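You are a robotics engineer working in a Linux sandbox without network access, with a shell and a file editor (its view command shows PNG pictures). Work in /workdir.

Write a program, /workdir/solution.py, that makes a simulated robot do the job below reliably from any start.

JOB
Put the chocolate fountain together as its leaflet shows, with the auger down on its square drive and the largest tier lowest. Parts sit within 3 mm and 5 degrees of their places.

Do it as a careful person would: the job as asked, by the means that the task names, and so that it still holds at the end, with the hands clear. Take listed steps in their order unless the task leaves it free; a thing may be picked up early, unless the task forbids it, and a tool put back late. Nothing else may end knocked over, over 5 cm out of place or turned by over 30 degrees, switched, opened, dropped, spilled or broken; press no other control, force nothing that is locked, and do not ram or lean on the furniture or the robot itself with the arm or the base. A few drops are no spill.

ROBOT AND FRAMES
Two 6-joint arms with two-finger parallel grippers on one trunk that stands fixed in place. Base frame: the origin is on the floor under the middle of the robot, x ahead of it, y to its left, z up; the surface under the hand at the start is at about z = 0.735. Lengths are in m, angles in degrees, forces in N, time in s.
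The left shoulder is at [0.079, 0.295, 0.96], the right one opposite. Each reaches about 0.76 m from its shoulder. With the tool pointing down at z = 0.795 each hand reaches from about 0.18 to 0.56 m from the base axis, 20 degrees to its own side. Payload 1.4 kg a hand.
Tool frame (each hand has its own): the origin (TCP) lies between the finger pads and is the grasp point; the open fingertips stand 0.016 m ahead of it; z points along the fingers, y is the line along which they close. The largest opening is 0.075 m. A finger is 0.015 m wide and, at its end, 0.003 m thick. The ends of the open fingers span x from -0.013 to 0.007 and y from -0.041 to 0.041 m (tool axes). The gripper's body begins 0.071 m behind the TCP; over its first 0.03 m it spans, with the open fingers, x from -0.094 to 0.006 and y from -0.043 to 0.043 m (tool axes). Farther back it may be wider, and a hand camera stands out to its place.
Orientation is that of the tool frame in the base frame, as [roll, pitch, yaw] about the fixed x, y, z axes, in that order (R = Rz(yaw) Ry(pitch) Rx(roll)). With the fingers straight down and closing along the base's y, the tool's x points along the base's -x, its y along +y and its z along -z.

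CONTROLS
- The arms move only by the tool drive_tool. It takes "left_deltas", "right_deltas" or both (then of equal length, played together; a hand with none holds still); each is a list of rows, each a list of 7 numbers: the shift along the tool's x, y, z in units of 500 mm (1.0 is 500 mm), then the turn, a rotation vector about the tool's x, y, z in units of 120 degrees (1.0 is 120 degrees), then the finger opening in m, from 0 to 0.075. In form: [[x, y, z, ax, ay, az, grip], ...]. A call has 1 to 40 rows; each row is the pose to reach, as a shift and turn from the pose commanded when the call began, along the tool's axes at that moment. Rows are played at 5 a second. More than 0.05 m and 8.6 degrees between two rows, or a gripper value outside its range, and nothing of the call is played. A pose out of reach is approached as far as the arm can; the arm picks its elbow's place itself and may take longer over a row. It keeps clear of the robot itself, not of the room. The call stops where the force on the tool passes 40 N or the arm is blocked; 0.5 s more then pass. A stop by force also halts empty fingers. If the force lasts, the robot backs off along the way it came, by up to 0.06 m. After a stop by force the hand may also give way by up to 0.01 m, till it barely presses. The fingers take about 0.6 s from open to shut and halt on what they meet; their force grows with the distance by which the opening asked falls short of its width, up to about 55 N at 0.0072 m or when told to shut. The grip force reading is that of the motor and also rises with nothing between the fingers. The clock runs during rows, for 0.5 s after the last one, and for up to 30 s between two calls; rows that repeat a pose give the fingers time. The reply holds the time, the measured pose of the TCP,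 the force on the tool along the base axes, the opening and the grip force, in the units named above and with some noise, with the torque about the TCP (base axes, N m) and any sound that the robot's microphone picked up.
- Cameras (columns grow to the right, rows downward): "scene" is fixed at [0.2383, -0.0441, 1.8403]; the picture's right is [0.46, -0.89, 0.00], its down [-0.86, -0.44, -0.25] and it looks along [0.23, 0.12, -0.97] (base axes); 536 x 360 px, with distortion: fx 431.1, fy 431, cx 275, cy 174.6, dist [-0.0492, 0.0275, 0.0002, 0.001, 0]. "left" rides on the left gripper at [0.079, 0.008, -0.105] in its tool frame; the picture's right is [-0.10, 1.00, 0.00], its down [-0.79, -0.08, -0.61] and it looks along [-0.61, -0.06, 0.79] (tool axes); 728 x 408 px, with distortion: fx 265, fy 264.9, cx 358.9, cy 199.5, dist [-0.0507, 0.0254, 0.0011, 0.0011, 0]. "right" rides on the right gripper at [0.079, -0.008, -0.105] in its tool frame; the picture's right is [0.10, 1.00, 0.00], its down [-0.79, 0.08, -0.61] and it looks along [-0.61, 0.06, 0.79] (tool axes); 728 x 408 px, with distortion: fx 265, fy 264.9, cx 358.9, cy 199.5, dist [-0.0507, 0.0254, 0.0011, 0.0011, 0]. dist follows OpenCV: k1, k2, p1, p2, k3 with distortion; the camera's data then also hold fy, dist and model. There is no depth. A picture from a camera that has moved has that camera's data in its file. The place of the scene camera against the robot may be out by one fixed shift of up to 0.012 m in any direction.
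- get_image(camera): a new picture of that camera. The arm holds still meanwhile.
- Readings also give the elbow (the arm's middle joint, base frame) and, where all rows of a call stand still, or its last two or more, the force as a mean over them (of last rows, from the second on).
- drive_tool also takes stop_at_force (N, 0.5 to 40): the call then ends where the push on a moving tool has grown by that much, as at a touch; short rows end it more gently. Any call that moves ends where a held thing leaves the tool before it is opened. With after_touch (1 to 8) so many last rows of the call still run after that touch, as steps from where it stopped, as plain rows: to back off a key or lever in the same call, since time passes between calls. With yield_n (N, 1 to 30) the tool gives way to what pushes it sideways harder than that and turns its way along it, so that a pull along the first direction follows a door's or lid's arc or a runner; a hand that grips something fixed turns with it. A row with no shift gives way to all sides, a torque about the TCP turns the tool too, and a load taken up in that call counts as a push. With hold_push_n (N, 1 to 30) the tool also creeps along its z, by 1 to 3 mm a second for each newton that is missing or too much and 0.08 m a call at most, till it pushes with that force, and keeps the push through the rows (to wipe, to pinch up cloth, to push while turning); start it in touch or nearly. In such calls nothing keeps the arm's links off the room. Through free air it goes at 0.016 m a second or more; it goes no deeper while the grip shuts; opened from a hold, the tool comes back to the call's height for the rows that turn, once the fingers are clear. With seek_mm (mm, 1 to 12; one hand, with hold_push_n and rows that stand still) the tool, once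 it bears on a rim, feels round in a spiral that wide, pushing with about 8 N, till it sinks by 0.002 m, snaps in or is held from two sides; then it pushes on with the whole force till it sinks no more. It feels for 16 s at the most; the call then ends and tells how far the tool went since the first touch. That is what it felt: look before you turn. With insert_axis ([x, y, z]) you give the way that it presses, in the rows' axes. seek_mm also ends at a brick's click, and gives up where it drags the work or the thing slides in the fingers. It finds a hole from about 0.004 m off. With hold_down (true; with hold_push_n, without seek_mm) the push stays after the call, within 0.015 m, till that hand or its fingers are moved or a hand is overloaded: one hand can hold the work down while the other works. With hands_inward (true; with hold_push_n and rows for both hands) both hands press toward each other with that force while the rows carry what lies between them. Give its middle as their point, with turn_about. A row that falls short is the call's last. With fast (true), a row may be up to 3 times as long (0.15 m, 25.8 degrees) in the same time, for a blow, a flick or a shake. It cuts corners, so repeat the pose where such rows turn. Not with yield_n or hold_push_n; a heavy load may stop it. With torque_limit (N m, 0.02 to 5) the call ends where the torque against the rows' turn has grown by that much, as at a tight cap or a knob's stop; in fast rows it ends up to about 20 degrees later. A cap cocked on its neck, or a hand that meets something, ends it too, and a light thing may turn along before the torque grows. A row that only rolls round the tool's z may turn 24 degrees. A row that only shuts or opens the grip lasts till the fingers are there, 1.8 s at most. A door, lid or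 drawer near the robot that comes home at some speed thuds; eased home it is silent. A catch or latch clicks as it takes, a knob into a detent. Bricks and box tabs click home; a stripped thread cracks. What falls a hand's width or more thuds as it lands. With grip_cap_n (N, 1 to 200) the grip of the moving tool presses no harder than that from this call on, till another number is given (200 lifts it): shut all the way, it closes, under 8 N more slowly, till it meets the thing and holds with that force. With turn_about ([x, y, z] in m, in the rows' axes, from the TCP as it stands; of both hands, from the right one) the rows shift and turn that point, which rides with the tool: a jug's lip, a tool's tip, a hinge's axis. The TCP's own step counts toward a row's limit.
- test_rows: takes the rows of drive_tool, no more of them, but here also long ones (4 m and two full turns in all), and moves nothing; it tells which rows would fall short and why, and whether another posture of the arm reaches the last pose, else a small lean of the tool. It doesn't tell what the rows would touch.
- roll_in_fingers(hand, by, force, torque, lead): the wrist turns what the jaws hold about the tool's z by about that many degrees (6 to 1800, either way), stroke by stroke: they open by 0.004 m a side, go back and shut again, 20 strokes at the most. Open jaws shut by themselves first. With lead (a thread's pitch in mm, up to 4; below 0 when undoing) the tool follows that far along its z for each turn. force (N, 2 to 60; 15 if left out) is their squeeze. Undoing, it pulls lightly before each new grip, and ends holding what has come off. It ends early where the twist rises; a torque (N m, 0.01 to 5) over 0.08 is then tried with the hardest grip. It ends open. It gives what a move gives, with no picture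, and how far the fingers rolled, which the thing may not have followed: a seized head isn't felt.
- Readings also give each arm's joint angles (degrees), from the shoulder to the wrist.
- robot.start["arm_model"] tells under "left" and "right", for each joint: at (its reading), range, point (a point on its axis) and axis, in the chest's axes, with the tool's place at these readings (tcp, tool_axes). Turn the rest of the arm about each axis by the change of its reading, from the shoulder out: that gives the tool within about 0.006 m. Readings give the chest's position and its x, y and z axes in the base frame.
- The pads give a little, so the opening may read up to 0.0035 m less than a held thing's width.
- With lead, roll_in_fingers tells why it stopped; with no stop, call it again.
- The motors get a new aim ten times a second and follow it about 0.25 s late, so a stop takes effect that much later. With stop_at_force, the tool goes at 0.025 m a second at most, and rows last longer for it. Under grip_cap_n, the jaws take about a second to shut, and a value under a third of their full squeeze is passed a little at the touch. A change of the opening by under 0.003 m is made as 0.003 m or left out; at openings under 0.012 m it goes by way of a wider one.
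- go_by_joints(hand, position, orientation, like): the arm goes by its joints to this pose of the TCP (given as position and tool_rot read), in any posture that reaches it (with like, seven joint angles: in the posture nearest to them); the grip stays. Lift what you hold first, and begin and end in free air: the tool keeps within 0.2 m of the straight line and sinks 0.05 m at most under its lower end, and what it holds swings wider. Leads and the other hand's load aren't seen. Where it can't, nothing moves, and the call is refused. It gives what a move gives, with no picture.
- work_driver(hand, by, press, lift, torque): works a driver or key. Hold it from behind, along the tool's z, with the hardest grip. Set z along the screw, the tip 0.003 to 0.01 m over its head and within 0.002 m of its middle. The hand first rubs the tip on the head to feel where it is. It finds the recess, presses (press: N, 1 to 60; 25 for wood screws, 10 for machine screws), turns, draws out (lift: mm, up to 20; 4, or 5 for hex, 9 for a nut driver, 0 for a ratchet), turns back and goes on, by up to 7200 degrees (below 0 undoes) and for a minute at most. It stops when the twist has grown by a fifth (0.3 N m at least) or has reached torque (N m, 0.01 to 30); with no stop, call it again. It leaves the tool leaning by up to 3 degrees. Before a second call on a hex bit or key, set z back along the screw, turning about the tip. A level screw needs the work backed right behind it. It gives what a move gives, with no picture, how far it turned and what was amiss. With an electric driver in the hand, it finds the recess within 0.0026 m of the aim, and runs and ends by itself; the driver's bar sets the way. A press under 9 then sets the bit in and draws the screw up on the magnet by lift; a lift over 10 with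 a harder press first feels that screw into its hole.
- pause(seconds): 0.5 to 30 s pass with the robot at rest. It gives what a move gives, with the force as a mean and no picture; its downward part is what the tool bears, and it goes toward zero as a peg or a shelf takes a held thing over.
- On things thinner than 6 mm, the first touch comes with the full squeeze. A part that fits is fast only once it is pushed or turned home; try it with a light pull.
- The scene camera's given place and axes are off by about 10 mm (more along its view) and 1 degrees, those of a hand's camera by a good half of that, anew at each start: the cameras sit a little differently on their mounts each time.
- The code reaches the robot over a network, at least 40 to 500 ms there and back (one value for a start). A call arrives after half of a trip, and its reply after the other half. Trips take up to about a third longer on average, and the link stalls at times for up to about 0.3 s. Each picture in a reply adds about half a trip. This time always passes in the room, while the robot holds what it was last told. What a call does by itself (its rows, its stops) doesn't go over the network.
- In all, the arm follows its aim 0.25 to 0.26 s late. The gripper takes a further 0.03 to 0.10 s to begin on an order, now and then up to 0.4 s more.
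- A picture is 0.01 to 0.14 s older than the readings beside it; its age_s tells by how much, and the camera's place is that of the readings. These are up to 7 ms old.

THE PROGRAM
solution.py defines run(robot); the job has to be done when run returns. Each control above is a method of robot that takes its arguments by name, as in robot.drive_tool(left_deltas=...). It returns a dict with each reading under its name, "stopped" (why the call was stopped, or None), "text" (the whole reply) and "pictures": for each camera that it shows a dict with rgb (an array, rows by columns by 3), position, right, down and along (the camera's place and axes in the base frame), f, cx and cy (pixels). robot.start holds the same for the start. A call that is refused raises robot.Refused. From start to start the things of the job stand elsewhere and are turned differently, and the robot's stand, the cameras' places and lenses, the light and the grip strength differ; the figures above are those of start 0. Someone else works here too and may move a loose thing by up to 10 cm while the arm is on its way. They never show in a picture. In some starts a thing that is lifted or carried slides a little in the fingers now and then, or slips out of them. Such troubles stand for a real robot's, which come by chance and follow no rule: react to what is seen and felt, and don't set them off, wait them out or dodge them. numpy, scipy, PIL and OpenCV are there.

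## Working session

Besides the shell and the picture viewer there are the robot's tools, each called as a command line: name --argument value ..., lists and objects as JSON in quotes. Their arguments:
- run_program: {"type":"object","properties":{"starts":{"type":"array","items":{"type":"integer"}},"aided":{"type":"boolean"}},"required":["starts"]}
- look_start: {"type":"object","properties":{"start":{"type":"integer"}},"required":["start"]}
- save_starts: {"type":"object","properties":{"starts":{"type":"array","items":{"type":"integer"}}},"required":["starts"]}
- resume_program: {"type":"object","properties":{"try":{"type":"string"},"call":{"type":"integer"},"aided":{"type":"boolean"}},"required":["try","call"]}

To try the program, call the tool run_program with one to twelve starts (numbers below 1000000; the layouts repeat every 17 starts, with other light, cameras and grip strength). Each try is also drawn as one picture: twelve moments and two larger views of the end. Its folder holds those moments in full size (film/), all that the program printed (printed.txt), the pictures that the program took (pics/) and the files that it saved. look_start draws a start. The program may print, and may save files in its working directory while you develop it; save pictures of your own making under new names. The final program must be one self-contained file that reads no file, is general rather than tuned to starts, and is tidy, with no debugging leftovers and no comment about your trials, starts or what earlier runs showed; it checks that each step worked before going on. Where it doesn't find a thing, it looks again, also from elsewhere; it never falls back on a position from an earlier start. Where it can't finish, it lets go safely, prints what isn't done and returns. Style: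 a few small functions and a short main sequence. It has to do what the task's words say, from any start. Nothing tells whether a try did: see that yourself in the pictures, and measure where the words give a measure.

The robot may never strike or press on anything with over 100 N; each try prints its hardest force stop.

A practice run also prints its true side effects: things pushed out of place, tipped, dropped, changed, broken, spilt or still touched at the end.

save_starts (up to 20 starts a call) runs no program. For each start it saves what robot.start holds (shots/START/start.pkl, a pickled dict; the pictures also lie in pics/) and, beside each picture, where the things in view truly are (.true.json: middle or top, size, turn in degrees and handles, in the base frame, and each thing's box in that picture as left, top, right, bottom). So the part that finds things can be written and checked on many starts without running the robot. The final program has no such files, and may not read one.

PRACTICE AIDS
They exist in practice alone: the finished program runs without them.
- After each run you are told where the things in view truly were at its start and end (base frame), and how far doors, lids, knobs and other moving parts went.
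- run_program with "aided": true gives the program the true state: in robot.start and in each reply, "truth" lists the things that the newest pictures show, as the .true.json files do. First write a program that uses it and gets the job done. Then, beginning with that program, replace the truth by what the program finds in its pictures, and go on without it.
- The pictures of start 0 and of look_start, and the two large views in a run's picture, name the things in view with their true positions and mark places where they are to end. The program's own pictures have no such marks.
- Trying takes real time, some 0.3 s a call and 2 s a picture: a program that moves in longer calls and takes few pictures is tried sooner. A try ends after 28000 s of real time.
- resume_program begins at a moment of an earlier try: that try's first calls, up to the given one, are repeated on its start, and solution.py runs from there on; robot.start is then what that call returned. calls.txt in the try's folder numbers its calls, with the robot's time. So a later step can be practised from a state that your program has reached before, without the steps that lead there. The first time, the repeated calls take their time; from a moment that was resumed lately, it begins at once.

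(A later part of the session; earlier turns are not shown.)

```bash
cd /workdir && cat src/3_vision.py
```

```text
# ---------------------------------------------------------------- seeing

# Colours as ranges of warmth, log(r / b), of tint, log(r b / g g), and of brightness.
COLOURS = {"blue": [(-0.7, 0.04), (-0.25, 0.12), (15, 165)], "wood": [(0.38, 1.1), (-0.5, 0), (100, 999)],
           "red": [(0.55, 9), (0.45, 9), (30, 999)], "brown": [(0.45, 2.2), (-0.3, 0.5), (8, 110)],
           "gold": [(0.6, 9), (-9, -0.25), (25, 999)], "steel": [(-0.15, 0.38), (-0.25, 0.15), (60, 999)]}


class View:
    """A picture of a hand camera, prepared for finding edges and colours."""

    def __init__(self, arm, picture, reply):
        self.arm, self.reply, self.T = arm, reply, arm.camera.at()
        self.focal = np.array([picture["f"], picture.get("fy", picture["f"])])
        self.centre = np.array([picture["cx"], picture["cy"]])
        self.dist = np.array(picture.get("dist", np.zeros(5)))
        self.rgb = balanced(blurred(np.float32(picture["rgb"]), 0.7))
        self.image = 16 * np.sqrt(self.rgb + 8)
        gx, gy = (cv2.Sobel(self.image, cv2.CV_32F, *order) / 8 for order in ((1, 0), (0, 1)))
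        xx, yy, xy = (gx * gx).sum(2), (gy * gy).sum(2), (gx * gy).sum(2)
        edges = np.dstack([xx - yy, 2 * xy]) / (xx + yy + 100)[..., None]
        self.edges = [blurred(edges, blur) for blur in (2.5, 0.8)]
        r, g, b = np.log(self.rgb + 4).transpose(2, 0, 1)
        self.tints = np.dstack([r - b, r + b - 2 * g, self.rgb.mean(2)])
        self.by_mat = np.float32(cv2.blur(self.coloured("blue"), (25, 25)) > 0.04)

    def project(self, points):
        """Pixels of points that are given in the camera's frame."""
        x, y = (points[..., i] / np.maximum(points[..., 2], 1e-4) for i in (0, 1))
        r, (k1, k2, p1, p2, k3) = np.minimum(x * x + y * y, 3.5), self.dist
        gain = 1 + r * (k1 + r * (k2 + r * k3)) + 2 * (p1 * y + p2 * x)
        return np.stack([x * gain + p2 * r, y * gain + p1 * r], -1) * self.focal + self.centre

    def rays(self):
        """The directions of every fourth pixel."""
        pixels = np.mgrid[:self.rgb.shape[0]:4, :self.rgb.shape[1]:4][::-1].reshape(2, -1).T
        flat = cv2.undistortPoints(((pixels - self.centre) / self.focal)[:, None].copy(), np.eye(3), self.dist)[:, 0]
        return unit(np.c_[flat, np.ones(len(flat))])

    def shows(self, points):
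        pixels = self.project(points)
        return (points[:, 2] > 0.03) & (pixels > 3).all(1) & (pixels < np.array(self.rgb.shape[1::-1]) - 4).all(1)

    def normals(self, T, outline):
        pixels = self.project(apply(T, outline[:, :3]))
        way = unit(self.project(apply(T, outline[:, :3] + 1e-4 * outline[:, 3:])) - pixels)
        return pixels, way[:, ::-1] * (-1, 1)

    def coloured(self, colour):
        low, high = np.array(COLOURS[colour], float).T
        return cv2.inRange(self.tints, low, high) / np.float32(255)

    def nearest_edges(self, pixels, normals, reach, of_mat):
        """For each pixel, how far along its normal the best edge lies, and how clear that is (0 to 1)."""
        steps = np.arange(-reach - 1.5, reach + 1.6, 0.5)
        line = pixels[:, None] + steps[:, None] * normals[:, None]
        strip = sum(sample(self.image, line + aside * normals[:, None, ::-1] * (1, -1)) for aside in (-1.2, 0, 1.2))
        change = (strip[:, 2:] - strip[:, :-2]) / 3
        slope = (change @ (1, 0, -1) - 3) * sample(self.by_mat, line[:, 1:-1]) if of_mat else norm(change, axis=2)
        left, mid, right, steps = slope[:, :-2], slope[:, 1:-1], slope[:, 2:], steps[2:-2]
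        score = (mid >= left) * (mid > right) * np.clip(mid - 2, 0, 40) * np.exp(-0.5 * (steps / (0.6 * reach)) ** 2)
        best = np.arange(len(score)), score.argmax(1)
        a, b, c = left[best], mid[best], right[best]
        fine = np.clip(0.25 * (a - c) / np.minimum(a - 2 * b + c, -1e-6), -0.5, 0.5)
        return steps[best[1]] + fine, (score[best] > 0) * np.clip((b - 3) / 8, 0, 1)


def sample(image, pixels):
    return cv2.remap(image, np.float32(pixels), None, cv2.INTER_LINEAR)


def blurred(image, pixels):
    return cv2.GaussianBlur(image, (0, 0), pixels)


def balanced(rgb):
    """The picture with its colours scaled so that the wooden table looks alike in any light."""
    r, g, b = rgb[::4, ::4].reshape(-1, 3).T + 1
    wood = (r > 1.1 * g) & (r < 1.45 * g) & (g > 1.2 * b) & (g < 1.9 * b) & (r > 0.7 * np.percentile(r, 97))
    return rgb * np.float32((232, 190, 133) / np.median([r[wood], g[wood], b[wood]], 1)) if wood.sum() > 300 else rgb


def search(sights, cov):
    """Random search for the nudge that lays a thing's outlines, given as (view, pose, outline), on the edges."""
    values, vectors = np.linalg.eigh(cov)
    root = vectors * np.sqrt(abs(values))
    ways = [view.normals(T, outline)[1] for view, T, outline in sights]
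    ways = [np.c_[n[:, 0] ** 2 - n[:, 1] ** 2, 2 * n[:, 0] * n[:, 1]] for n in ways]
    draws = RANDOM.normal(size=(700, 6)) * np.linspace(0, 2, 700)[:, None] ** 0.5
    for stage in range(7):
        nudges = draws @ root.T
        turns = Rotation.from_rotvec(-nudges[:, 3:]).as_matrix()
        score = sum((sample(view.edges[stage > 3], view.project(apply(T, outline[:, :3] @ turns + nudges[:, None, :3])))
                     * way).sum((1, 2)) for (view, T, outline), way in zip(sights, ways))
        score = score / (sum(map(len, ways)) + 5) - 0.003 * (draws ** 2).sum(1)
        best = draws[np.argsort(-score)[:12]]
        draws = np.vstack([best, np.repeat(best, 20, 0) + RANDOM.normal(size=(240, 6)) * 0.5 * 0.68 ** stage])
    return root @ best[0], score.max()


def seen_outline(view, shape, T, blockers, spacing):
    """The outline of a shape at pose T in the camera's frame, without what the blockers hide."""
    outline = shape.outline(inv(T)[:3, 3], spacing * max(norm(T[:3, 3]), 0.1) / view.focal[0])
    outline = outline[view.shows(apply(T, outline[:, :3]))]
    return outline[unhidden(view.T[:3, 3], apply(view.T @ T, outline[:, :3]), blockers)]


def unhidden(eye, points, blockers):
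    free = np.ones(len(points), bool)
    for T, shape in blockers:
        back = inv(T)
        free[free] = ~shape.hides(apply(back, eye), apply(back, points[free]))
    return free


def fit(view, shape, expected, cov, blockers, least=25):
    """Fits a shape's pose to the edges. Gives the matched share of its outline and what Belief.learn takes."""
    outline, nudge = seen_outline(view, shape, expected, blockers, 4), np.zeros(6)
    if len(outline) < least:
        return np.nan, None
    reaches = (60, 40, 24, 12, 6, 3, 2) if shape is MAT_EDGE else (4, 3, 2, 2)
    J = pixel_slopes(view, expected, outline)
    doubt = np.sqrt(((J @ cov) * J).sum(1).max())
    if shape is not MAT_EDGE and doubt > 2:
        nudge = search([(view, expected, outline[::1 + len(outline) // 100])], cov)[0]
    for reach in [r for r in reaches if r < 5 + 4 * doubt]:
        T = nudged(expected, nudge)
        if reach > 3:
            outline = seen_outline(view, shape, T, blockers, 3)
            if len(outline) < least:
                return np.nan, None
        miss, clear = view.nearest_edges(*view.normals(T, outline), reach, shape is MAT_EDGE)
        J, step = pixel_slopes(view, T, outline), np.zeros(6)
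        for _ in range(5):
            weight = clear / (1 + ((miss - J @ step) / (0.35 * reach)) ** 2) ** 2 * 100 / (len(outline) + 60)
            info, pull = J.T @ (J * weight[:, None]), J.T @ (weight * miss)
            step = np.linalg.solve(np.eye(6) + cov @ info, cov @ pull - nudge)
        nudge = nudge + step
    of_part = shape is not MAT_EDGE
    range_error = np.r_[inv(T)[:3, 3], 0, 0, 0] * 0.004 * of_part
    bias = np.diag(spread(0.25, 0.25, *[0.25 if of_part else 0.05] * 2) ** 2) + np.outer(range_error, range_error)
    trust = inv(np.eye(6) + info @ bias)
    return np.mean(clear * (abs(miss - J @ step) < 1)), (T, trust @ info, trust @ pull)


def pixel_slopes(view, T, outline):
    """How each outline pixel moves along its normal when the pose is nudged."""
    points, (pixels, normals) = outline[:, :3], view.normals(T, outline)
    G = np.column_stack([((view.project(apply(T, points + d)) - pixels) * normals).sum(1) for d in 1e-5 * np.eye(3)])
    return np.c_[G, np.cross(points, G)] / 1e-5


CELL = 0.005
GRID = np.dstack(np.mgrid[0.1:0.85:CELL, -0.75:0.75:CELL])


def plan_view(views, images, height, caution=0.3):
    """The mean of some images, one for each view, on a level plane over the table."""
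    points = np.c_[GRID.reshape(-1, 2), np.full(GRID[..., 0].size, height)]
    total, count = 0, caution
    for view, image in zip(views, images):
        local = apply(inv(view.T), points)
        pixels = view.project(local).reshape(GRID.shape)
        weight = sample(view.free, pixels / 4) * (view.shows(local) * 0.16 / (local ** 2).sum(1)).reshape(GRID.shape[:2])
        total, count = total + weight * sample(image, pixels), count + weight
    return total / count


def contrast(view, part, T):
    """How much more of a part's colour lies just inside its silhouette than just outside."""
    hull = cv2.convexHull(np.float32(view.project(apply(T, part.shape.cloud))))[:, 0]
    rings = hull.mean(0) + np.multiply.outer([0.6, 0.75, 0.9, 1.12, 1.2, 1.28], hull - hull.mean(0))
    free, seen = sample(view.free, rings / 4).reshape(2, -1), sample(view.marks[part.colour], rings).reshape(2, -1)
    inside, outside = (seen * free).sum(1) / (free.sum(1) + 3)
    return inside - outside


def spots(views, part, table):
    """The places on the table that show a part's colour best."""
    seen = plan_view(views, [view.marks[part.colour] for view in views], BOARD + 0.4 * part.shape.height)
    size = min(part.shape.radius, 0.05) / CELL
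    blobs = (blurred(seen, 0.6 * size) - blurred(seen, 1.5 * size)) * table
    peaks = (blobs == cv2.dilate(blobs, np.ones((7, 7)))) & (blobs > 0.03)
    return GRID[peaks][np.argsort(-blobs[peaks])[:10]]


def evidence(view, colour, things):
    """How much each pixel speaks for a part of a colour. Before things of the same colour, only crossing edges do."""
    explained, edges = np.float32(~view.near_mat), view.edges[1]
    for T, shape in things:
        points = apply(inv(view.T) @ T, shape.cloud)
        if points[:, 2].min() > 0.02:
            cv2.fillConvexPoly(explained, cv2.convexHull(np.int32(view.project(points))), 1)
    crossing = blurred(norm(edges, axis=2), 4) - norm(blurred(edges, 4), axis=2)
    return blurred(view.marks[colour] * np.where(explained, 2.5 * crossing, 1) - 0.4 * view.bare, 1.5)


def tumbled(seen, shape, things):
    """Poses of any attitude, on the table or on some things, in which a shape fills the best cells of a space."""
    corner, filled = np.r_[GRID[0, 0], TABLE], np.zeros(seen.shape, bool)
    cells = (np.vstack([apply(T, thing.cloud) for T, thing in things]) - corner) / CELL + 0.5
    filled.flat[np.ravel_multi_index(np.int32(cells.T), seen.shape, "clip")] = True
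    ground = maximum_filter((filled * np.arange(seen.shape[2])).max(2, initial=3), 5)
    seen = np.where(maximum_filter(filled, (3, 3, 1)), -0.3, seen)
    body, odds = RANDOM.choice(shape.cloud, 120) - UP * shape.height / 2, np.maximum(seen.ravel(), 1e-3) ** 4
    cells = np.unravel_index(RANDOM.choice(seen.size, 4000, p=odds / odds.sum()), seen.shape)
    draws, scores = np.c_[np.transpose(cells), RANDOM.uniform(-1.6, 1.6, (4000, 3)) * (1, 1, 0)], -np.ones(4000)
    for count in np.geomspace(3500, 40, 80).astype(int):
        tries = draws + RANDOM.normal(size=draws.shape) * (0.7, 0.7, 0.7, 0.012 / shape.height, 0.012 / shape.height, 0)
        x, y, z = (body @ Rotation.from_rotvec(-tries[:, 3:]).as_matrix() / CELL + tries[:, None, :3]).T
        rise = np.maximum(-z.min(0), np.minimum((map_coordinates(ground, [x, y], order=0) - z).max(0), 0))
        tries[:, 2] += rise
        score = map_coordinates(seen, [x, y, z + rise], order=1).mean(0)
        draws, scores = np.where((score > scores)[:, None], tries, draws), np.maximum(score, scores)
        order = np.argsort(-scores)
        unlike = np.unique(draws[order] // (5, 5, 5, 0.5, 0.5, 1), axis=0, return_index=True)[1]
        draws, scores = (values[order[np.sort(unlike)[:count]]] for values in (draws, scores))
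    for draw, flip in product(draws, (0, np.pi)):
        yield pose(corner + draw[:3] * CELL, draw[3:]) @ pose(turn=(flip, 0, 0)) @ pose(-UP * shape.height / 2)
```

```bash
cd /workdir && cat src/4_world.py src/5_motion.py
```

```text
# ---------------------------------------------------------------- the robot and its table

# The parts in the leaflet's order, each with the height of its foot in the fountain (mm) and its weight.
STACK = [("base", BASE, "red", 0, 0), ("basin", BASIN, "steel", 50, 1.6), ("auger", AUGER, "steel", 62, 0.3),
         ("lower tube", TUBE, "brown", 72, 0.3), ("large tier", LARGE, "steel", 90, 0.7),
         ("middle tube", TUBE, "brown", 122, 0.3), ("medium tier", MEDIUM, "steel", 140, 0.5),
         ("upper tube", TUBE, "brown", 172, 0.3), ("small tier", SMALL, "steel", 190, 0.4),
         ("crown", CROWN, "gold", 222, 0.3)]
SURROUND = np.array([0.03, 0.17])
HOLDER = pose((0.09, 0.125, 0)), box((-21, 21), (-21, 21), (0, 24))


class World:
    """The robot, what is believed about it and the parts, and the looks that correct this."""

    def __init__(self, robot):
        self.robot, self.belief = robot, Belief()
        self.arms = [Arm(self.belief, side) for side in ("left", "right")]
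        self.mat = Part(self.belief, "mat", MAT_EDGE, "blue", 0, 0)
        self.parts = [Part(self.belief, *row) for row in STACK]
        self.base, self.basin, self.auger = self.parts[:3]
        self.mat.put(None, pose(UP * BOARD + (0.3, 0, 0)), np.zeros(6))
        self.goal, self.trunk = Frame(self.belief, None, pose(), np.zeros(6)), pose()
        self.base.placed, self.drive_turn, self.due, self.stale = True, None, None, True
        self.read(robot.start)

    def read(self, reply):
        self.reply = reply
        for arm in self.arms:
            arm.read(reply)

    def other(self, arm):
        return self.arms[arm is self.arms[0]]

    def known(self):
        return [part for part in self.parts if part.known]

    def hands(self, view):
        """The robot's bodies that may stand in a picture."""
        return [(self.trunk, SHELF)] + [body for arm in self.arms for body in arm.bodies(arm.joints(), arm.gap)
                                        if arm is not view.arm or body[1] is not CAMERA]

    def things(self, but=None, ahead=False):
        """(pose, shape) of all things but one part: as they stand, or ahead, as they will when its turn has come."""
        built = self.parts[:self.parts.index(but)] if ahead else []
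        return [(self.mat.at() @ HOLDER[0], HOLDER[1])] + [
            (self.base.at() @ pose(UP * p.level) if p in built else p.at(), p.shape) for p in self.known() if p is not but]

    def snap(self, arm):
        view = View(arm, self.robot.get_image(camera=arm.side)["pictures"][arm.side], self.reply)
        view.hands = self.hands(view)
        view.free = unhidden(view.T[:3, 3], apply(view.T, 0.4 * view.rays()), view.hands).astype("f").reshape(len(view.rgb[::4]), -1)
        return view

    def measure(self, view, frame, shape, need=0.4, jumps=()):
        """Fits a shape in a picture and learns from it if enough of its outline matches. Gives that share."""
        camera = view.arm.camera
        expected, H = self.belief.between(camera, frame)
        blockers, doubts = [] if shape is OPEN_FINGERS else view.hands + self.things(frame), self.belief.P
        share, result = fit(view, shape, expected, H @ doubts @ H.T, blockers)
        for jump in jumps:
            if share < 0.5:
                other = fit(view, shape, expected, H @ (doubts + jump) @ H.T, blockers, 60)
                if other[0] > max(share + 0.2, 0.52):
                    (share, result), self.belief.P = other, doubts + jump
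        if share > need:
            self.belief.learn(camera, frame, *result)
            view.T, view.hands = camera.at(), self.hands(view)
        return share

    def study(self, view):
        """Learns from all that a picture shows, and notes for each part how well it matched (nan if unseen)."""
        self.read(view.reply)
        view.T, view.hands = view.arm.camera.at(), self.hands(view)
        view.match = dict.fromkeys(self.parts, np.nan)
        view.match[self.mat] = self.measure(view, self.mat, MAT_EDGE, 0.35)
        for part in self.known():
            if norm(part.at()[:3, 3] - view.T[:3, 3]) < 0.55:
                view.match[part] = self.measure(view, part, part.shape, jumps=part.jumps(view.arm))
        return view

    def look(self, arm):
        """Takes and studies a picture. A loose part that two pictures in a row don't bear out has been moved."""
        view = self.study(self.snap(arm))
        for part in self.known():
            if view.match[part] >= 0 and not (part.parent or part is self.base and self.basin.placed):
                part.misses = (part.misses + 1) * (view.match[part] < 0.25)
                part.known = part.misses < 2
                self.stale |= not part.known
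        return view

    def mount(self, arm, views):
        """Finds how a camera sits on its hand from where its pictures show the open fingers."""
        outline, found = OPEN_FINGERS.outline(None, 3 * MM), []
        for depth in np.arange(-20, 21, 4) * MM:
            T = pose(UP * depth) @ inv(arm.camera.local)
            nudge, score = search([(view, T, outline) for view in views], np.diag(spread(4.5, 4.5, 0, 0) ** 2))
            found.append((score, nudged(T, nudge)))
        arm.camera.put(arm, arm.at() @ inv(best_of(found)[1]), spread(2.5, 2.5, 0.45, 0.45))
        for view in views:
            view.T = view.T @ inv(MOUNTS[arm.side]) @ arm.camera.local

    def calibrate(self, views):
        """Finds the mat, the errors of the arms and cameras from its outline, and the shelf of the robot's trunk."""
        for arm in self.arms:
            self.mount(arm, [view for view in views if view.arm is arm])
        size = tuple(int(2 * half / CELL) for half in MAT[::-1])
        blue = cv2.blur(plan_view(views, [v.coloured("blue") for v in views], BOARD), size, borderType=cv2.BORDER_CONSTANT)
        middle = GRID.reshape(-1, 2)[blurred(blue, 6).argmax()]
        self.mat.put(None, pose((*middle, BOARD)), spread(30, 0, 0, 2))
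        self.mat.known = True
        for _ in range(2):
            self.review(views)
        sights = [(view, inv(view.T), seen_outline(view, SHELF_EDGES, inv(view.T), view.hands[1:], 2)) for view in views]
        nudge, _ = search([sight for sight in sights if len(sight[2])], np.diag(spread(10, 1, 0, 1) ** 2))
        self.trunk = nudged(pose(), nudge)

    def review(self, views, final=False):
        """Studies the pictures of a survey, and forgets the parts that they don't bear out.

        Only the final review of the same pictures lessens the doubts.
        """
        doubts = self.belief.P.copy()
        for view in views:
            self.measure(view, view.arm, OPEN_FINGERS, 0.6)
            self.study(view)
        for part in self.known():
            shares = [view.match[part] for view in views if view.match[part] >= 0]
            part.known = bool(part.parent) or part is self.base and self.basin.placed or max(shares, default=1) > 0.45
        if not final:
            self.belief.P = doubts

    def on_board(self, points, margin=0.0):
        return (abs(apply(inv(self.mat.at()), points))[..., :2] < MAT + 0.008 - margin).all(-1)

    def guesses(self, views, part, table):
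        """Poses in which a part may stand or lie, judged by colour alone, each with its doubt."""
        if part.shape is AUGER:
            yield self.mat.at() @ HOLDER[0], spread(1, 0, 0.5, 0)
            return
        for x, y in spots(views, part, table):
            spot = np.array([x, y, BOARD if self.on_board(np.array([x, y, BOARD])) else TABLE])
            flat = self.on_board(spot, 0.02 + part.shape.radius / 3)
            yield pose(spot), spread(10, 1, 1, 0) if flat else spread(8, 6, 7, 0)
            for heading in range(0, 360 * (part.shape is TUBE), 30):
                yield lying(TUBE, spot, heading * DEG), spread(8, 6, 7, 0)

    def judge(self, views, part, guess, doubt):
        """How well the pictures' edges and colours agree with the best pose near a guess, and that pose."""
        sights = []
        for view in sorted(views, key=lambda view: norm(view.T[:3, 3] - guess[:3, 3])):
            T = inv(view.T) @ guess
            if len(sights) < 4 and view.shows(middle(T, part.shape)[None]):
                line = seen_outline(view, part.shape, T, view.hands + self.things(), 4)
                sights += [(view, T, line[::1 + len(line) // 70])] * (len(line) > 25)
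        if not sights:
            return 0, guess
        nudge, score = search(sights, np.diag(doubt ** 2))
        colour = np.mean([contrast(view, part, nudged(T, nudge)) for view, T, _ in sights])
        return score * (1.5 if part.shape is AUGER else np.sqrt(max(colour, 0))), nudged(guess, nudge)

    def mark(self, views):
        """Marks the parts' colours in the pictures. Gives a plan of where the table top was seen."""
        for view in views:
            T = inv(self.mat.at()) @ view.T
            rays = cv2.resize((view.rays() @ T[:3, :3].T).reshape(*view.free.shape, 3), view.rgb.shape[1::-1])
            beyond = abs(T[:2, 3] + rays[..., :2] * T[2, 3] / np.maximum(-rays[..., 2:], 1e-3)) - MAT
            view.near_mat = (beyond < SURROUND).all(2)
            view.bare = view.coloured("blue") + view.coloured("wood") * (beyond > -0.004).any(2)
            view.marks = {colour: view.coloured(colour) * (1 - view.bare) for colour in COLOURS}
        table = blurred(plan_view(views, [view.bare for view in views], TABLE), 4)
        return np.minimum(2 * cv2.morphologyEx(table, cv2.MORPH_CLOSE, np.ones((51, 51))), 1) ** 2

    def find(self, views):
        """Looks for the parts that aren't known in the given pictures."""
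        table, missing = self.mark(views), {part.shape: part for part in self.parts if not part.known}
        found = [(*self.judge(views, part, *guess), shape)
                 for shape, part in missing.items() for guess in self.guesses(views, part, table)]
        for score, T, shape in sorted(found, key=lambda f: -f[0]):
            part = next((p for p in self.parts if p.shape is shape and not p.known), None)
            taken = any(norm(middle(T, shape) - middle(p.at(), p.shape)) < max(shape.radius, p.shape.radius, 0.03)
                        for p in self.known())
            if part and score > 0.19 and not taken:
                self.rest(part, T)

    def recover(self, views, part):
        """Looks for a part that has fallen: onto the fountain, or anywhere else and in any attitude."""
        alike = [(p.at(), p.shape) for p in self.known() if p.colour == part.colour]
        images = [evidence(view, part.colour, alike) for view in views]
        seen = np.dstack([plan_view(views, images, TABLE + level * CELL, 3) for level in range(60)])
        seen *= self.on_board(np.pad(GRID, [(0, 0), (0, 0), (0, 1)]), -SURROUND)[..., None]
        guesses = [self.base.at() @ pose(UP * (part.level + above)) for above in (0, 0.015)]
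        doubt = spread(4, 8, 2.5, 0) if part.shape is AUGER else spread(6, 6, 10, 0)
        found = [self.judge(views, part, T, doubt) for T in [*guesses, *tumbled(seen, part.shape, self.things())]]
        _, T = best_of((score - 0.001 * rank, T) for rank, (score, T) in enumerate(found))
        score, T = best_of(self.judge(views, part, T @ pose(turn=UP * turn * DEG), doubt) for turn in range(0, 360, 15))
        if score > 0.25:
            self.rest(part, T)

    def rest(self, part, T):
        """Notes that a part rests near a pose: flat on the board, or else leaning or lying."""
        part.known, part.misses = True, 0
        yaw = 15 if part.shape is AUGER and norm((T - self.mat.at() @ HOLDER[0])[:3, 3]) > 0.01 else 1
        upright = T[2, 2] > np.cos(8 * DEG) and T[2, 3] < BOARD + 0.01
        if upright and self.on_board(T[:3, 3], 0.01 + part.shape.radius / 3):
            part.put(None, pose((*T[:2, 3], BOARD), UP * np.arctan2(T[1, 0], T[0, 0])), spread(3, 0.15, 0.05, yaw))
        else:
            part.put(None, T, spread(3, 3, 4, yaw))


def lying(shape, spot, heading):
    """The pose of a shape that lies on its side at a spot."""
    T = pose(turn=UP * heading) @ pose(turn=(0, (73 if shape is CROWN else 90) * DEG, 0)) @ pose(-UP * shape.height / 2)
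    return pose(spot - UP * apply(T, shape.cloud)[:, 2].min()) @ T


def middle(T, shape):
    return apply(T, UP * shape.height / 2)


# ---------------------------------------------------------------- moving

# What each arm's controller keeps out of, going by its own readings.
KEEP_OUT = box((-200, 165), (-465, 465), (788, 880))
FURNITURE = [box((-900, 900), (-1500, 1500), (-200, -12)), box((-167, 167), (-382, 382), (-200, 0))]
LEAFLET = Convex((x, y, z) for x, z in ((183, -12), (340, 255), (520, 255), (520, -12)) for y in (-320, 320))
SHAKE = np.outer([0.6, -0.6, 0.5, -0.5, 0.4, -0.3, 0.2, 0], [0.4, 0.4, 0.4, 1, 1, 1]) * DEG


class Trouble(Exception):
    """A step didn't work out."""


class Obstacles:
    """What an arm has to keep clear of: the furniture, some things, and the other arm in some postures."""

    def __init__(self, world, arm, things=None, other_at=None):
        mat, other = world.mat.at(), world.other(arm)
        self.arm, self.solids = arm, [(inv(mat), solid) for solid in [LEAFLET, *FURNITURE]]
        self.solids += [(arm.root.local @ inv(arm.root.at()), KEEP_OUT), (inv(world.trunk), SHELF)]
        clouds = [apply(T, shape.cloud) for T, shape in things or world.things(arm.held)]
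        for q in [other.joints()] if other_at is None else other_at:
            clouds += [apply(T, body.cloud) for T, body in other.bodies(q, OPEN)]
        self.cloud = np.vstack(clouds)

    def clearance(self, q, gap, load=None):
        """The least distance of the arm, and of a load given as (pose in the hand, shape), from all this."""
        bodies = self.arm.bodies(q, gap)
        if load:
            bodies.append((self.arm.tool(q) @ load[0], load[1].hull))
        own = np.vstack([apply(T, body.corners) for T, body in bodies])
        return min([body.distance(inv(T), self.cloud) for T, body in bodies]
                   + [solid.distance(back, own) for back, solid in self.solids])


def in_steps(arm, corners, shift, turn):
    """Joint angles on straight lines between the corners, at most a shift and a turn of the tool apart."""
    path = []
    for a, b in zip(corners, corners[1:]):
        probes = [arm.tool(q) for q in np.linspace(a, b, 7)]
        moves = 6 * np.array([offset(*pair) for pair in zip(probes, probes[1:])])
        count = max(norm(moves[:, :3], axis=1).max() / shift, norm(moves[:, 3:], axis=1).max() / turn)
        path += list(np.linspace(a, b, int(count) + 2)[1:])
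    return path


def drive(world, arm, corners, pace=0.035):
    """Leads an arm through true joint angles, and checks that it got through and kept its load."""
    aims = [q - arm.droop(q) for q in corners] or [arm.aim]
    aims = in_steps(arm, [arm.aim, *aims], pace, min(7.5, 220 * pace) * DEG)
    for first in range(0, len(aims), 40):
        start, *poses = [arm.chain(q, arm.root.local)[6] for q in [arm.aim, *aims[first:first + 40]]]
        rows, gap = [[*offset(start, T) / np.repeat([0.5, 120 * DEG], 3), arm.grip] for T in poses], arm.gap
        world.read(world.robot.drive_tool(**{arm.side + "_deltas": np.array(rows).tolist()}))
        arm.aim = aims[first:first + 40][-1]
        stopped = world.reply["stopped"] or abs(arm.aim - arm.q).max() > 10 * DEG
        if stopped:
            arm.aim, arm.lead = arm.q, np.zeros(3)
        if arm.held and arm.gap < 0.85 * gap:
            lost, arm.held = arm.held, None
            lost.known = False
            set_grip(world, arm, opening(lost.shape))
            raise Trouble("it slipped out of the fingers")
        if stopped:
            raise Trouble("the arm was stopped on its way")
    if arm.held:
        arm.held.loosen(0.1, 0.1, 0.2)


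def reach(arm, T):
    q = arm.solve(T)
    if q is None:
        raise Trouble("a pose is out of reach")
    return q


def slide(world, arm, T, shake=0.0):
    """Moves the tool along a straight line; a fading shake near the end frees the joints from friction."""
    start = arm.tool(arm.aim + arm.droop(arm.aim))
    way = offset(start, pose(arm.lead) @ T)
    shares = np.linspace(0, 1, max(int(norm(way[:3]) / 0.01) + 2, len(SHAKE)))[1:]
    line = np.array([reach(arm, nudged(start, share * way)) for share in [*shares, 1]])
    line[-len(SHAKE):] += shake * SHAKE
    drive(world, arm, line)


def settle(world, arm, T, within, point=np.zeros(3)):
    """Brings a point of the tool within some mm, by axis, of its place at T. Learns how far the command must lead."""
    for _ in range(4):
        near = norm(offset(arm.at(), T)[:3]) < 0.02
        slide(world, arm, T, shake=1.0)
        miss = apply(T, point) - apply(arm.at(), point)
        if norm(miss / within) < MM:
            break
        arm.lead = np.clip(arm.lead + 0.4 * near * miss * min(within) / within, -8 * MM, 8 * MM)


def back_off(world, arm):
    """Draws an empty hand back along the straight line that leaves it most room."""
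    start, obstacles, options = arm.at(), Obstacles(world, arm), []
    for rise, far in product((0.1, 0.6, 1.5, 100), (0.04, 0.08)):
        way = unit(rise * UP - unit(start[:3, 2] * (1, 1, 0)))
        line = [arm.solve(pose(way * d) @ start) for d in np.linspace(0.01, far, 5)]
        if all(q is not None for q in line):
            options.append((sum(1 / max(obstacles.clearance(q, arm.gap), MM) for q in line), tuple(way * far)))
    if options and obstacles.clearance(arm.joints(), arm.gap) < 0.03:
        slide(world, arm, pose(min(options)[1]) @ start)


def travel(world, arm, T):
    """Takes the tool to a pose by a way that is clear of everything."""
    ends, obstacles = [arm.joints(), reach(arm, T)], Obstacles(world, arm)
    load = arm.held and (inv(arm.at()) @ arm.held.at(), arm.held.shape)
    gap = arm.gap if arm.held else max(arm.gap, arm.grip)
    rooms = [obstacles.clearance(q, gap, load) - 2 * MM for q in ends]

    def clear(q):
        need = min(0.03, *(room + 0.03 * norm(q - end) for room, end in zip(rooms, ends)))
        return obstacles.clearance(q, gap, load) > need

    for attempt in range(600):
        scale = min(1, attempt / 60)
        shifts = [scale * (RANDOM.normal(size=3) * 0.07 * scale + UP * RANDOM.uniform(0, 0.3)) for _ in ends]
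        turns = RANDOM.normal(size=(2, 3)) * 0.3 * scale ** 2
        vias = [arm.solve(pose(shift) @ arm.tool(q) @ pose(turn=turn)) for shift, turn, q in zip(shifts, turns, ends)]
        corners = [q for q in vias if q is not None] + ends[1:]
        if all(map(clear, RANDOM.permutation(in_steps(arm, ends[:1] + corners, 0.02, 5 * DEG)))):
            arm.lead = np.zeros(3)
            return drive(world, arm, corners, 0.028 if arm.held else 0.04)
    raise Trouble("no clear way was found")


def set_grip(world, arm, gap):
    arm.grip = gap
    drive(world, arm, [])


def park(world, arm):
    T = hand_pose((0.30, 0.44 * arm.sign, 1.06), 0, 20 * DEG)
    if norm(offset(arm.at(), T)[:3]) > 0.03:
        travel(world, arm, T)


def hand_pose(point, heading, tilt):
    """The tool at a point, its fingers swung from straight down by tilt toward a heading."""
    return pose(point, UP * heading) @ pose(turn=(0, np.pi - tilt, 0))


def viewpoint(world, arm, points, apart=(), other_at=None, steep=0.6, but=None):
    """The best tool pose, and its merit, from which to see some points, unlike the given ways of looking."""
    target, obstacles, other = points.mean(0), Obstacles(world, arm, other_at=other_at), world.other(arm)
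    blockers = world.things(but) + [b for q in (other_at or [])[:1] for b in other.bodies(q, 0.04)]
    options = []
    for heading, tilt, far, aside in product(range(-180, 180, 15), range(-15, 61, 15), (0.2, 0.25, 0.31), (-0.5, 0, 0.5)):
        T = hand_pose(target, heading * DEG, tilt * DEG)
        way = unit(np.array([-0.36, aside, 1]))
        T = T @ pose(-far * way - arm.camera.local[:3, 3])
        way = T[:3, :3] @ way
        merit = (-3 * far - abs(way[2] + steep) - 0.2 * abs(aside)
                 - sum((unit(way[:2]) @ unit(a[:2])) ** 2 for a in apart))
        options.append((merit, T))
    for merit, T in sorted(options, key=lambda option: -option[0]):
        q = arm.solve(T)
        if (q is not None and arm.room(q) > 5 * DEG and obstacles.clearance(q, OPEN) > 0.035
                and unhidden((T @ arm.camera.local)[:3, 3], points, blockers).mean() > 0.6):
            return merit, T
    return -np.inf, None
```

```bash
cd /workdir && cat src/6_job.py
```

```text
# ---------------------------------------------------------------- planning grips

# Where a part is pinched: height on its axis and width there.
GRIPS = {BASIN: (0.013, 0.040), AUGER: (0.161, 0.0094), TUBE: (0.046, 0.0324), CROWN: (0.017, 0.0558),
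         LARGE: (0.0275, 0.042), MEDIUM: (0.0275, 0.042), SMALL: (0.0275, 0.042)}
# How far above its seat a part meets the boss, drive or spigot that centres it.
GATES = {BASIN: 0.012, AUGER: 0.018, TUBE: 0.01, CROWN: 0.01, LARGE: 0.024, MEDIUM: 0.024, SMALL: 0.024}
# The height of a tube's foot in the fountain at which its bore meets the auger's flight.
FLIGHT_GATE = 0.202
PINCH = 0.011
HOVER = 0.06
TILTS = np.r_[-90:45:5, 45:65:2.5, 65:105:5]


def opening(shape):
    return min(OPEN, GRIPS[shape][1] + 0.023)


def pinches(world, shape, tilts=TILTS):
    """The tool's poses in a part's frame that pinch it, by arm and tilt against the part's axis."""
    height, width = GRIPS[shape]
    grips = {tilt: hand_pose(UP * height, 0, tilt * DEG) @ pose(-UP * PINCH) for tilt in tilts}
    return {(arm, tilt): grip for arm in world.arms for tilt, grip in grips.items()
            if all(finger.distance(inv(grip @ pose((0, side * (width / 2 + MM), 0))), shape.cloud) > 0
                   for side, finger in FINGERS)}


def over(tool, distance):
    """A tool pose raised as steeply as the plane between the fingers allows."""
    return pose(distance * unit(UP - tool[2, 1] * tool[:3, 1])) @ tool


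def stances(world, part, T, grips, ahead=False, lift=HOVER):
    """For each grip, the cost and tool pose of the best way to have a part at pose T and straight above it."""
    obstacles, best = {arm: Obstacles(world, arm, world.things(part, ahead), []) for arm in world.arms}, {}
    for ((arm, tilt), grip), heading in product(grips.items(), range(0, 360, 10 if T[2, 2] > 0.9 else 5)):
        tool = T @ pose(turn=UP * heading * DEG) @ grip
        if tool[2, 2] > -0.3 or arm.solve(tool) is None:
            continue
        qs = [arm.solve(over(tool, height)) for height in (0, 0.04, lift + 5 * MM)]
        if any(q is None for q in qs):
            continue
        key = arm, tilt, heading % 90 * (part.shape is AUGER)
        poor_view = 4 * (tool[2, 0] + 0.4) ** 2 if part.shape is AUGER else (tool[2, 0] + 0.65) ** 2
        cost = 8 * DEG / min(map(arm.room, qs)) + poor_view + 0.4 * (qs[0][0] ** 4 + (qs[0][4] - np.pi / 2) ** 2)
        if cost + 0.32 < best.get(key, [np.inf])[0]:
            room = min(obstacles[arm].clearance(q, opening(part.shape)) for q in qs[:2])
            cost += 0.008 / np.clip(room, MM, 0.025) + max(1 - room / MM, 0)
            if room > -2 * MM and cost < best.get(key, [np.inf])[0]:
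                best[key] = cost, tool
    return best


def effort(world, part, ahead=False):
    """The cost of the easiest way to pick a part up."""
    picks = stances(world, part, part.at(), pinches(world, part.shape), ahead)
    return min((cost for cost, _ in picks.values()), default=np.inf)


def cheapest(picks, puts):
    """Cost, arm and both tool poses of the best grip that serves for picking up and for putting down."""
    moves = [(picks[key][0] + puts[key][0], key[0], picks[key][1], puts[key][1]) for key in picks if key in puts]
    return min(moves, key=lambda move: move[0], default=(np.inf,))


def support(world, part):
    """The part of the fountain whose boss, drive or spigot centres a part."""
    below = [p for p in world.parts if p.placed and p.shape in (BASE, BASIN, TUBE) and p.level < part.level]
    return world.base if part is world.auger else below[-1]


def seat(world, part):
    below = support(world, part)
    return below.at() @ pose(UP * (part.level - below.level), UP * (world.drive_turn or 0))


def on_axis(world, T, within):
    return norm((T - world.base.at())[:2, 3]) < within


def headroom(world, T):
    """How far a part has to rise from pose T to be clear of the things there."""
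    if not on_axis(world, T, 0.03):
        return np.clip(BOARD + 0.14 - T[2, 3], 0, HOVER)
    top = max(0.08, *(p.level + p.shape.height for p in world.parts if p.placed))
    return max(world.base.at()[2, 3] + top + 0.014 - T[2, 3], 0)


def free_spots(world, part):
    """Poses on the board in which a part can be left, the handiest first."""
    shape, options = part.shape, []
    others = KDTree(np.vstack([apply(T, thing.cloud)[:, :2] for T, thing in world.things(part)]))
    for spot in apply(world.mat.at(), RANDOM.uniform(-1, 1, (150, 3)) * np.r_[MAT - 0.6 * shape.radius - 0.01, 0]):
        lies = RANDOM.uniform() < {AUGER: 1, TUBE: 0.5, CROWN: 0.3}.get(shape, 0)
        T = lying(shape, spot, RANDOM.uniform(0, 7)) @ pose(turn=UP * RANDOM.uniform(0, 7)) if lies else pose(spot)
        room = others.query(apply(T, shape.cloud)[:, :2])[0].min()
        if room > 0.02 and world.on_board(apply(T, np.outer([0, shape.height], UP)), 0.02).all():
            options.append((0.5 * abs(spot[0] - 0.42) - min(room, 0.07) + RANDOM.uniform(0, 0.04), T))
    holder = [world.mat.at() @ HOLDER[0] @ pose(turn=UP * turn * DEG) for turn in (0, 30, 60) if shape is AUGER]
    return holder + [T for _, T in sorted(options, key=lambda option: option[0])[:24]]


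def plan(world, part, picks, mounts):
    """The arm, its poses for picking and putting, and a spot to regrip at, or None if the seat is the better goal."""
    best = (*cheapest(picks, mounts if part is world.due else {}), None)
    if best[0] > 6:
        mounts = mountings(world, part, pinches(world, part.shape))
        tilts = {key[1] for key in mounts}
        grips = {key[:2]: inv(part.at() @ pose(turn=UP * key[2] * DEG)) @ tool for key, (_, tool) in picks.items()}
        for count, spot in enumerate(free_spots(world, part)):
            move = cheapest(picks, stances(world, part, spot, grips))
            if move[0] < best[0]:
                onward = cheapest(stances(world, part, spot, pinches(world, part.shape, tilts), True), mounts)
                best = min(best, (2 + max(move[0], min(onward[0], 30)), *move[1:], spot), key=lambda m: m[0])
            if best[0] < 5 + count / 2:
                break
    if best[0] == np.inf:
        raise Trouble("no grip was found")
    return best[1:]


def mountings(world, part, grips):
    T = seat(world, part)
    grips = {key: grip for key, grip in grips.items() if grip[2, 0] < -0.15}
    return stances(world, part, T, grips, True, headroom(world, T))


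# ---------------------------------------------------------------- the job

SURVEY = [(0.33, 0.42, 1.0, -75, 0), (0.40, 0.14, 1.0, -50, 20), (0.42, 0.30, 1.0, 0, 8),
          (0.33, 0.25, 1.0, 60, 0), (0.27, 0.22, 1.01, 0, 0)]


def tour(world, arm, stray):
    """Pictures from over an arm's half of the table; the places stray at random by the given measure."""
    park(world, world.other(arm))
    arm.grip = OPEN
    for x, y, z, heading, tilt in SURVEY:
        for scale in np.linspace(stray, 2, 30):
            T = nudged(hand_pose((x, y * arm.sign, z), heading * arm.sign * DEG, tilt * DEG),
                       scale * RANDOM.normal(size=6) * spread(40, 25, 8, 15))
            q = arm.solve(T)
            if q is not None and T[2, 3] > 0.97 and (not world.mat.known or Obstacles(world, arm).clearance(q, OPEN) > 0.035):
                travel(world, arm, T)
                yield world.snap(arm)
                break


def survey(world):
    """Looks over the table with the free hands, and finds the parts that aren't where they were thought to be."""
    views = [view for arm in world.arms if not arm.held for view in tour(world, arm, float(world.mat.known))]
    if not world.mat.known:
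        world.calibrate(views)
    for attempt in range(3):
        world.review(views)
        if world.known() == world.parts:
            break
        world.find(views)
        if attempt == 1 and world.due and world.base.known and not world.due.known:
            world.recover(views, world.due)
    world.review(views, final=True)
    world.stale = False


def measure_drive(world):
    """Finds how the square drive is turned from the edges of its top, at which a free hand looks from above."""
    x, y = np.mgrid[-10:10.1:0.25, -10:10.1:0.25] * MM
    top = np.dstack([x, y, np.full_like(x, 0.08)])
    points = apply(world.base.at(), top[40, 24:57])
    options = [(*viewpoint(world, arm, points, other_at=[], steep=1), arm) for arm in world.arms if not arm.held]
    _, T, arm = best_of(options)
    if T is None:
        raise Trouble("the drive can't be looked at")
    park(world, world.other(arm))
    arm.grip = OPEN
    travel(world, arm, T)
    view = world.look(arm)
    patch = sample(view.rgb, view.project(apply(inv(view.T) @ world.base.at(), top))).mean(2)
    slopes = (np.dstack(np.gradient(patch)) @ (1, 1j))[np.hypot(x, y) < 9 * MM]
    squareness = np.average(np.exp(4j * np.angle(slopes)), weights=abs(slopes) ** 2 + 1e-9)
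    if abs(squareness) < 0.25 or not view.match[world.basin] > 0.4:
        world.stale = True
        raise Trouble("the drive's square isn't to be seen")
    world.drive_turn = np.angle(squareness) / 4


def pick(world, part):
    """Grips a part so that it can go on to its seat, or else to a spot for regripping."""
    grips = pinches(world, part.shape)
    arm, tool, _, _ = plan(world, part, stances(world, part, part.at(), grips), mountings(world, part, grips))
    grip, (height, width) = inv(part.at()) @ tool, GRIPS[part.shape]
    park(world, world.other(arm))
    arm.grip = opening(part.shape)
    travel(world, arm, over(tool, HOVER))
    world.rest(part, part.at())
    for above, within in ((0.012, (2.5, 2.5, 3.5)), (0, (1.5, 1.5, 2))):
        if world.look(arm).match[part] < 0.35:
            part.known = False
            raise Trouble("it is no longer where it was")
        if seated(world, part):
            return
        settle(world, arm, over(part.at() @ grip, above), within)
    set_grip(world, arm, 0.0)
    if abs(arm.gap - width) > 4 * MM:
        part.known = False
        set_grip(world, arm, opening(part.shape))
        raise Trouble("the fingers missed it")
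    part.take(arm, height)
    world.look(arm)
    if on_axis(world, part.at(), 0.008) and part.at()[2, 2] > np.cos(15 * DEG):
        set_down(world, arm, holding(arm, arm.at(), seat(world, part)))


def holding(arm, tool, T):
    """The pose, near that of tool, at which the held part has the foot and the axis of T."""
    grip = inv(arm.at()) @ arm.held.at()
    there = tool @ grip
    there = pose(turn=np.cross(there[:3, 2], T[:3, 2])) @ there
    there[:3, 3] = T[:3, 3]
    if arm.held.shape is AUGER:
        there = there @ pose(turn=UP * ((offset(there, T)[5] + np.pi / 4) % (np.pi / 2) - np.pi / 4))
    return there @ inv(grip)


def watchers(world, arm, tool):
    """Brings the free hand to where its camera sees the goal from another side. Gives the arms that see it."""
    other, goal = world.other(arm), world.goal.at()
    sweep = [reach(arm, pose(UP * height) @ tool) for height in np.linspace(0, headroom(world, goal), 3)]
    merit, T = viewpoint(world, other, apply(goal, arm.held.shape.cloud), [tool[:3, 2]], sweep, 0.45, arm.held)
    if merit < -2:
        return [arm]
    other.grip = OPEN
    travel(world, other, T)
    return [arm, other]


def watch(world, part, eyes):
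    """Looks at a held part and what it is to go on. Gives its height over the goal."""
    fountain = [p for p in world.parts if p.placed]
    for p in fountain[1:]:
        p.loosen(0.15, 0.05, 0.2)
    views = [world.look(eye) for eye in eyes]
    shares = [view.match[p] for view in views for p in fountain if view.match[p] >= 0]
    if world.goal.parent and max(shares, default=1) < 0.4:
        world.stale = True
        raise Trouble("the fountain is no longer where it was")
    return (part.at() - world.goal.at())[2, 3]


def track(world, part, height):
    """The pose of the held part at a height over the goal.

    A tube swerves round the top end of the auger's flight. At its gate a part keeps a little toward the hand, which
    gives way forward at a touch. Below it, it makes for the base's axis, so that the play of the fits doesn't add up.
    """
    goal, over_gate = world.goal.at(), (height - GATES[part.shape]) / MM
    swerve = np.interp(part.level + height - FLIGHT_GATE, (-0.01, -0.002), (0, 2 * MM)) * (part.shape is TUBE)
    back = np.interp(over_gate, (-10, -5, 8, 14), (0.5, 1.8, 1.8, 0)) * MM * (part.shape is not AUGER)
    inward = np.interp(over_gate, (-8, -4), (1, 0)) * (world.goal.parent is not None)
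    shift = swerve * world.auger.at()[:2, 1] - back * part.parent.at()[:2, 2] + inward * (world.base.at() - goal)[:2, 3]
    return pose((*shift, height)) @ goal


def descend(world, arm, tool, start, floor, misses):
    """Lowers the held part in steps from one height over the goal to another, or till it catches.

    The more often it has caught, the more it is turned and shifted in search of the fit, and the harder it is pressed.
    """
    part, level, lead, search = arm.held, start, np.zeros(3), np.clip(0.25 * (misses - 1), 0, 1)
    twist = (-1) ** misses * misses * (6 if part.shape is AUGER else 1) * DEG
    foot, stray = (inv(arm.at()) @ part.at())[:3, 3], np.r_[search * RANDOM.normal(size=2) * MM, 0, 0, 0, twist]
    settle(world, arm, holding(arm, tool, nudged(track(world, part, level), stray)), (1.2, 1.2, 4), foot)
    while True:
        miss = (part.at() - nudged(track(world, part, level), stray))[:3, 3]
        if level + miss[2] < floor + 1.2 * MM or miss[2] > (10 + 4 * search) * MM:
            return
        lead = np.clip(lead - 0.4 * miss, -4 * MM, 4 * MM) * (1, 1, 0)
        step = np.interp(norm(miss[:2]) / MM, (1, 2), (5, 2)) * MM + np.clip(start - level - 0.01, 0, 0.013)
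        step = min(step, max(level - floor, 3 * MM))
        level, depth = level - step, 0.8 * max(miss[2] - 3 * MM, 0)
        T = pose(lead) @ holding(arm, tool, nudged(track(world, part, level + depth), stray))
        slide(world, arm, arm.pressing(reach(arm, T), depth), shake=0.8)


def lower(world, arm, tool, eyes):
    """Lowers the held part onto the goal, halting for a look above each narrow place.

    Where it catches, it is lifted a little and aimed anew. Once it is well on what centres it, it may sink by itself.
    """
    part, gate = arm.held, GATES[arm.held.shape]
    halts = [gate + 8 * MM] + [FLIGHT_GATE - part.level + 6 * MM] * (part.shape is TUBE)
    height, caught, misses = watch(world, part, eyes), False, 0
    while misses < 8:
        floor = max((halt for halt in halts if halt < height - 0.01), default=0)
        descend(world, arm, tool, height + 5 * MM * caught, floor, misses)
        height = watch(world, part, eyes)
        if height < gate + (3 if misses > 3 and part is not world.auger else -5) * MM:
            return
        caught = height > floor + 4 * MM
        misses += caught
    raise Trouble("it doesn't go down")


def set_down(world, arm, tool, spot=None):
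    """Lowers the held part onto its seat, or onto a spot on the board, and lets go of it."""
    part = arm.held
    world.goal.put(*((support(world, part), seat(world, part)) if spot is None else (None, spot)), np.zeros(6))
    eyes = watchers(world, arm, tool) if spot is None else [arm]
    lower(world, arm, tool, eyes)
    part.leave(holding(arm, tool, world.goal.at()) @ inv(arm.at()) @ part.at())
    set_grip(world, arm, opening(part.shape))
    world.look(arm)
    back_off(world, arm)
    part.known = any([world.look(eye).match[part] > 0.4 for eye in eyes])


def carry(world, arm):
    """Puts the held part on its seat; or on the board, if its turn hasn't come or the grip doesn't serve."""
    part, grip = arm.held, inv(arm.held.at()) @ arm.at()
    _, _, tool, spot = plan(world, part, {(arm, 0, 0): (0, arm.at())}, mountings(world, part, {(arm, 0): grip}))
    park(world, world.other(arm))
    travel(world, arm, pose(UP * headroom(world, tool @ inv(grip))) @ tool)
    set_down(world, arm, tool, spot)


def retreat(world, arm):
    """Takes a hand, with what it holds, into free air."""
    if arm.held:
        slide(world, arm, pose(UP * headroom(world, arm.held.at())) @ arm.at(), shake=0.8)
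        world.look(arm)
    else:
        back_off(world, arm)


def seated(world, part):
    """Whether a part is seen on its seat; if so, it counts as a piece of the fountain from now on."""
    T = inv(seat(world, part)) @ part.at()
    if part.known and not part.parent and norm(T[:3, 3] / (6, 6, 2.3)) < MM and T[2, 2] > np.cos(3.5 * DEG):
        T = seat(world, part) @ pose(turn=UP * np.arctan2(T[1, 0], T[0, 0]))
        part.put(world.base, T, spread(0.5, 0.3, 0.3, 3 * (part.shape is AUGER)))
        part.placed = True
    return part.placed


def has_room(world, part):
    """Whether a part stands where the growing fountain leaves room to grip it."""
    if not (part.known and world.base.known) or part.parent:
        return False
    return not on_axis(world, part.at(), 0.2) or effort(world, part, True) <= max(1.8, effort(world, part) + 0.8)


def advance(world, part):
    """Does the next thing that a part needs."""
    holder = next((arm for arm in world.arms if arm.held), None)
    for arm in world.arms:
        retreat(world, arm)
    if world.stale or not (part.known and world.base.known):
        survey(world)
        if not (part.known and world.base.known):
            raise Trouble("it or the base isn't to be seen")
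    elif holder:
        carry(world, holder)
    elif part is world.auger and world.drive_turn is None:
        measure_drive(world)
    else:
        pick(world, part)


def withdraw(world):
    """Stands a part that is still held on the board, and takes both hands clear."""
    world.due = None
    for arm in world.arms:
        retreat(world, arm)
        if arm.held:
            carry(world, arm)
    for arm in world.arms:
        park(world, arm)


def succeeds(step, world, *parts):
    try:
        step(world, *parts)
    except (Trouble, world.robot.Refused) as trouble:
        print(*(part.name + ":" for part in parts), trouble)
        return False
    return True


def persist(world, part, done, patience):
    """Works on a part till done says so or the patience is spent. Gives whether it came about."""
    while not done(world, part):
        if patience <= 0:
            return False
        patience -= 1 if succeeds(advance, world, part) else 3
    return True


def run(robot):
    world = World(robot)
    for part in world.parts[3:]:
        persist(world, part, has_room, 5)
    for world.due in world.parts[1:]:
        if not persist(world, world.due, seated, 30):
            break
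    if not any(succeeds(withdraw, world) for _ in range(3)):
        print("Not done: taking the hands clear")
    missing = [part.name for part in world.parts if not part.placed]
    print("Not done: " + ", ".join(missing) if missing else "The fountain is complete.")
```

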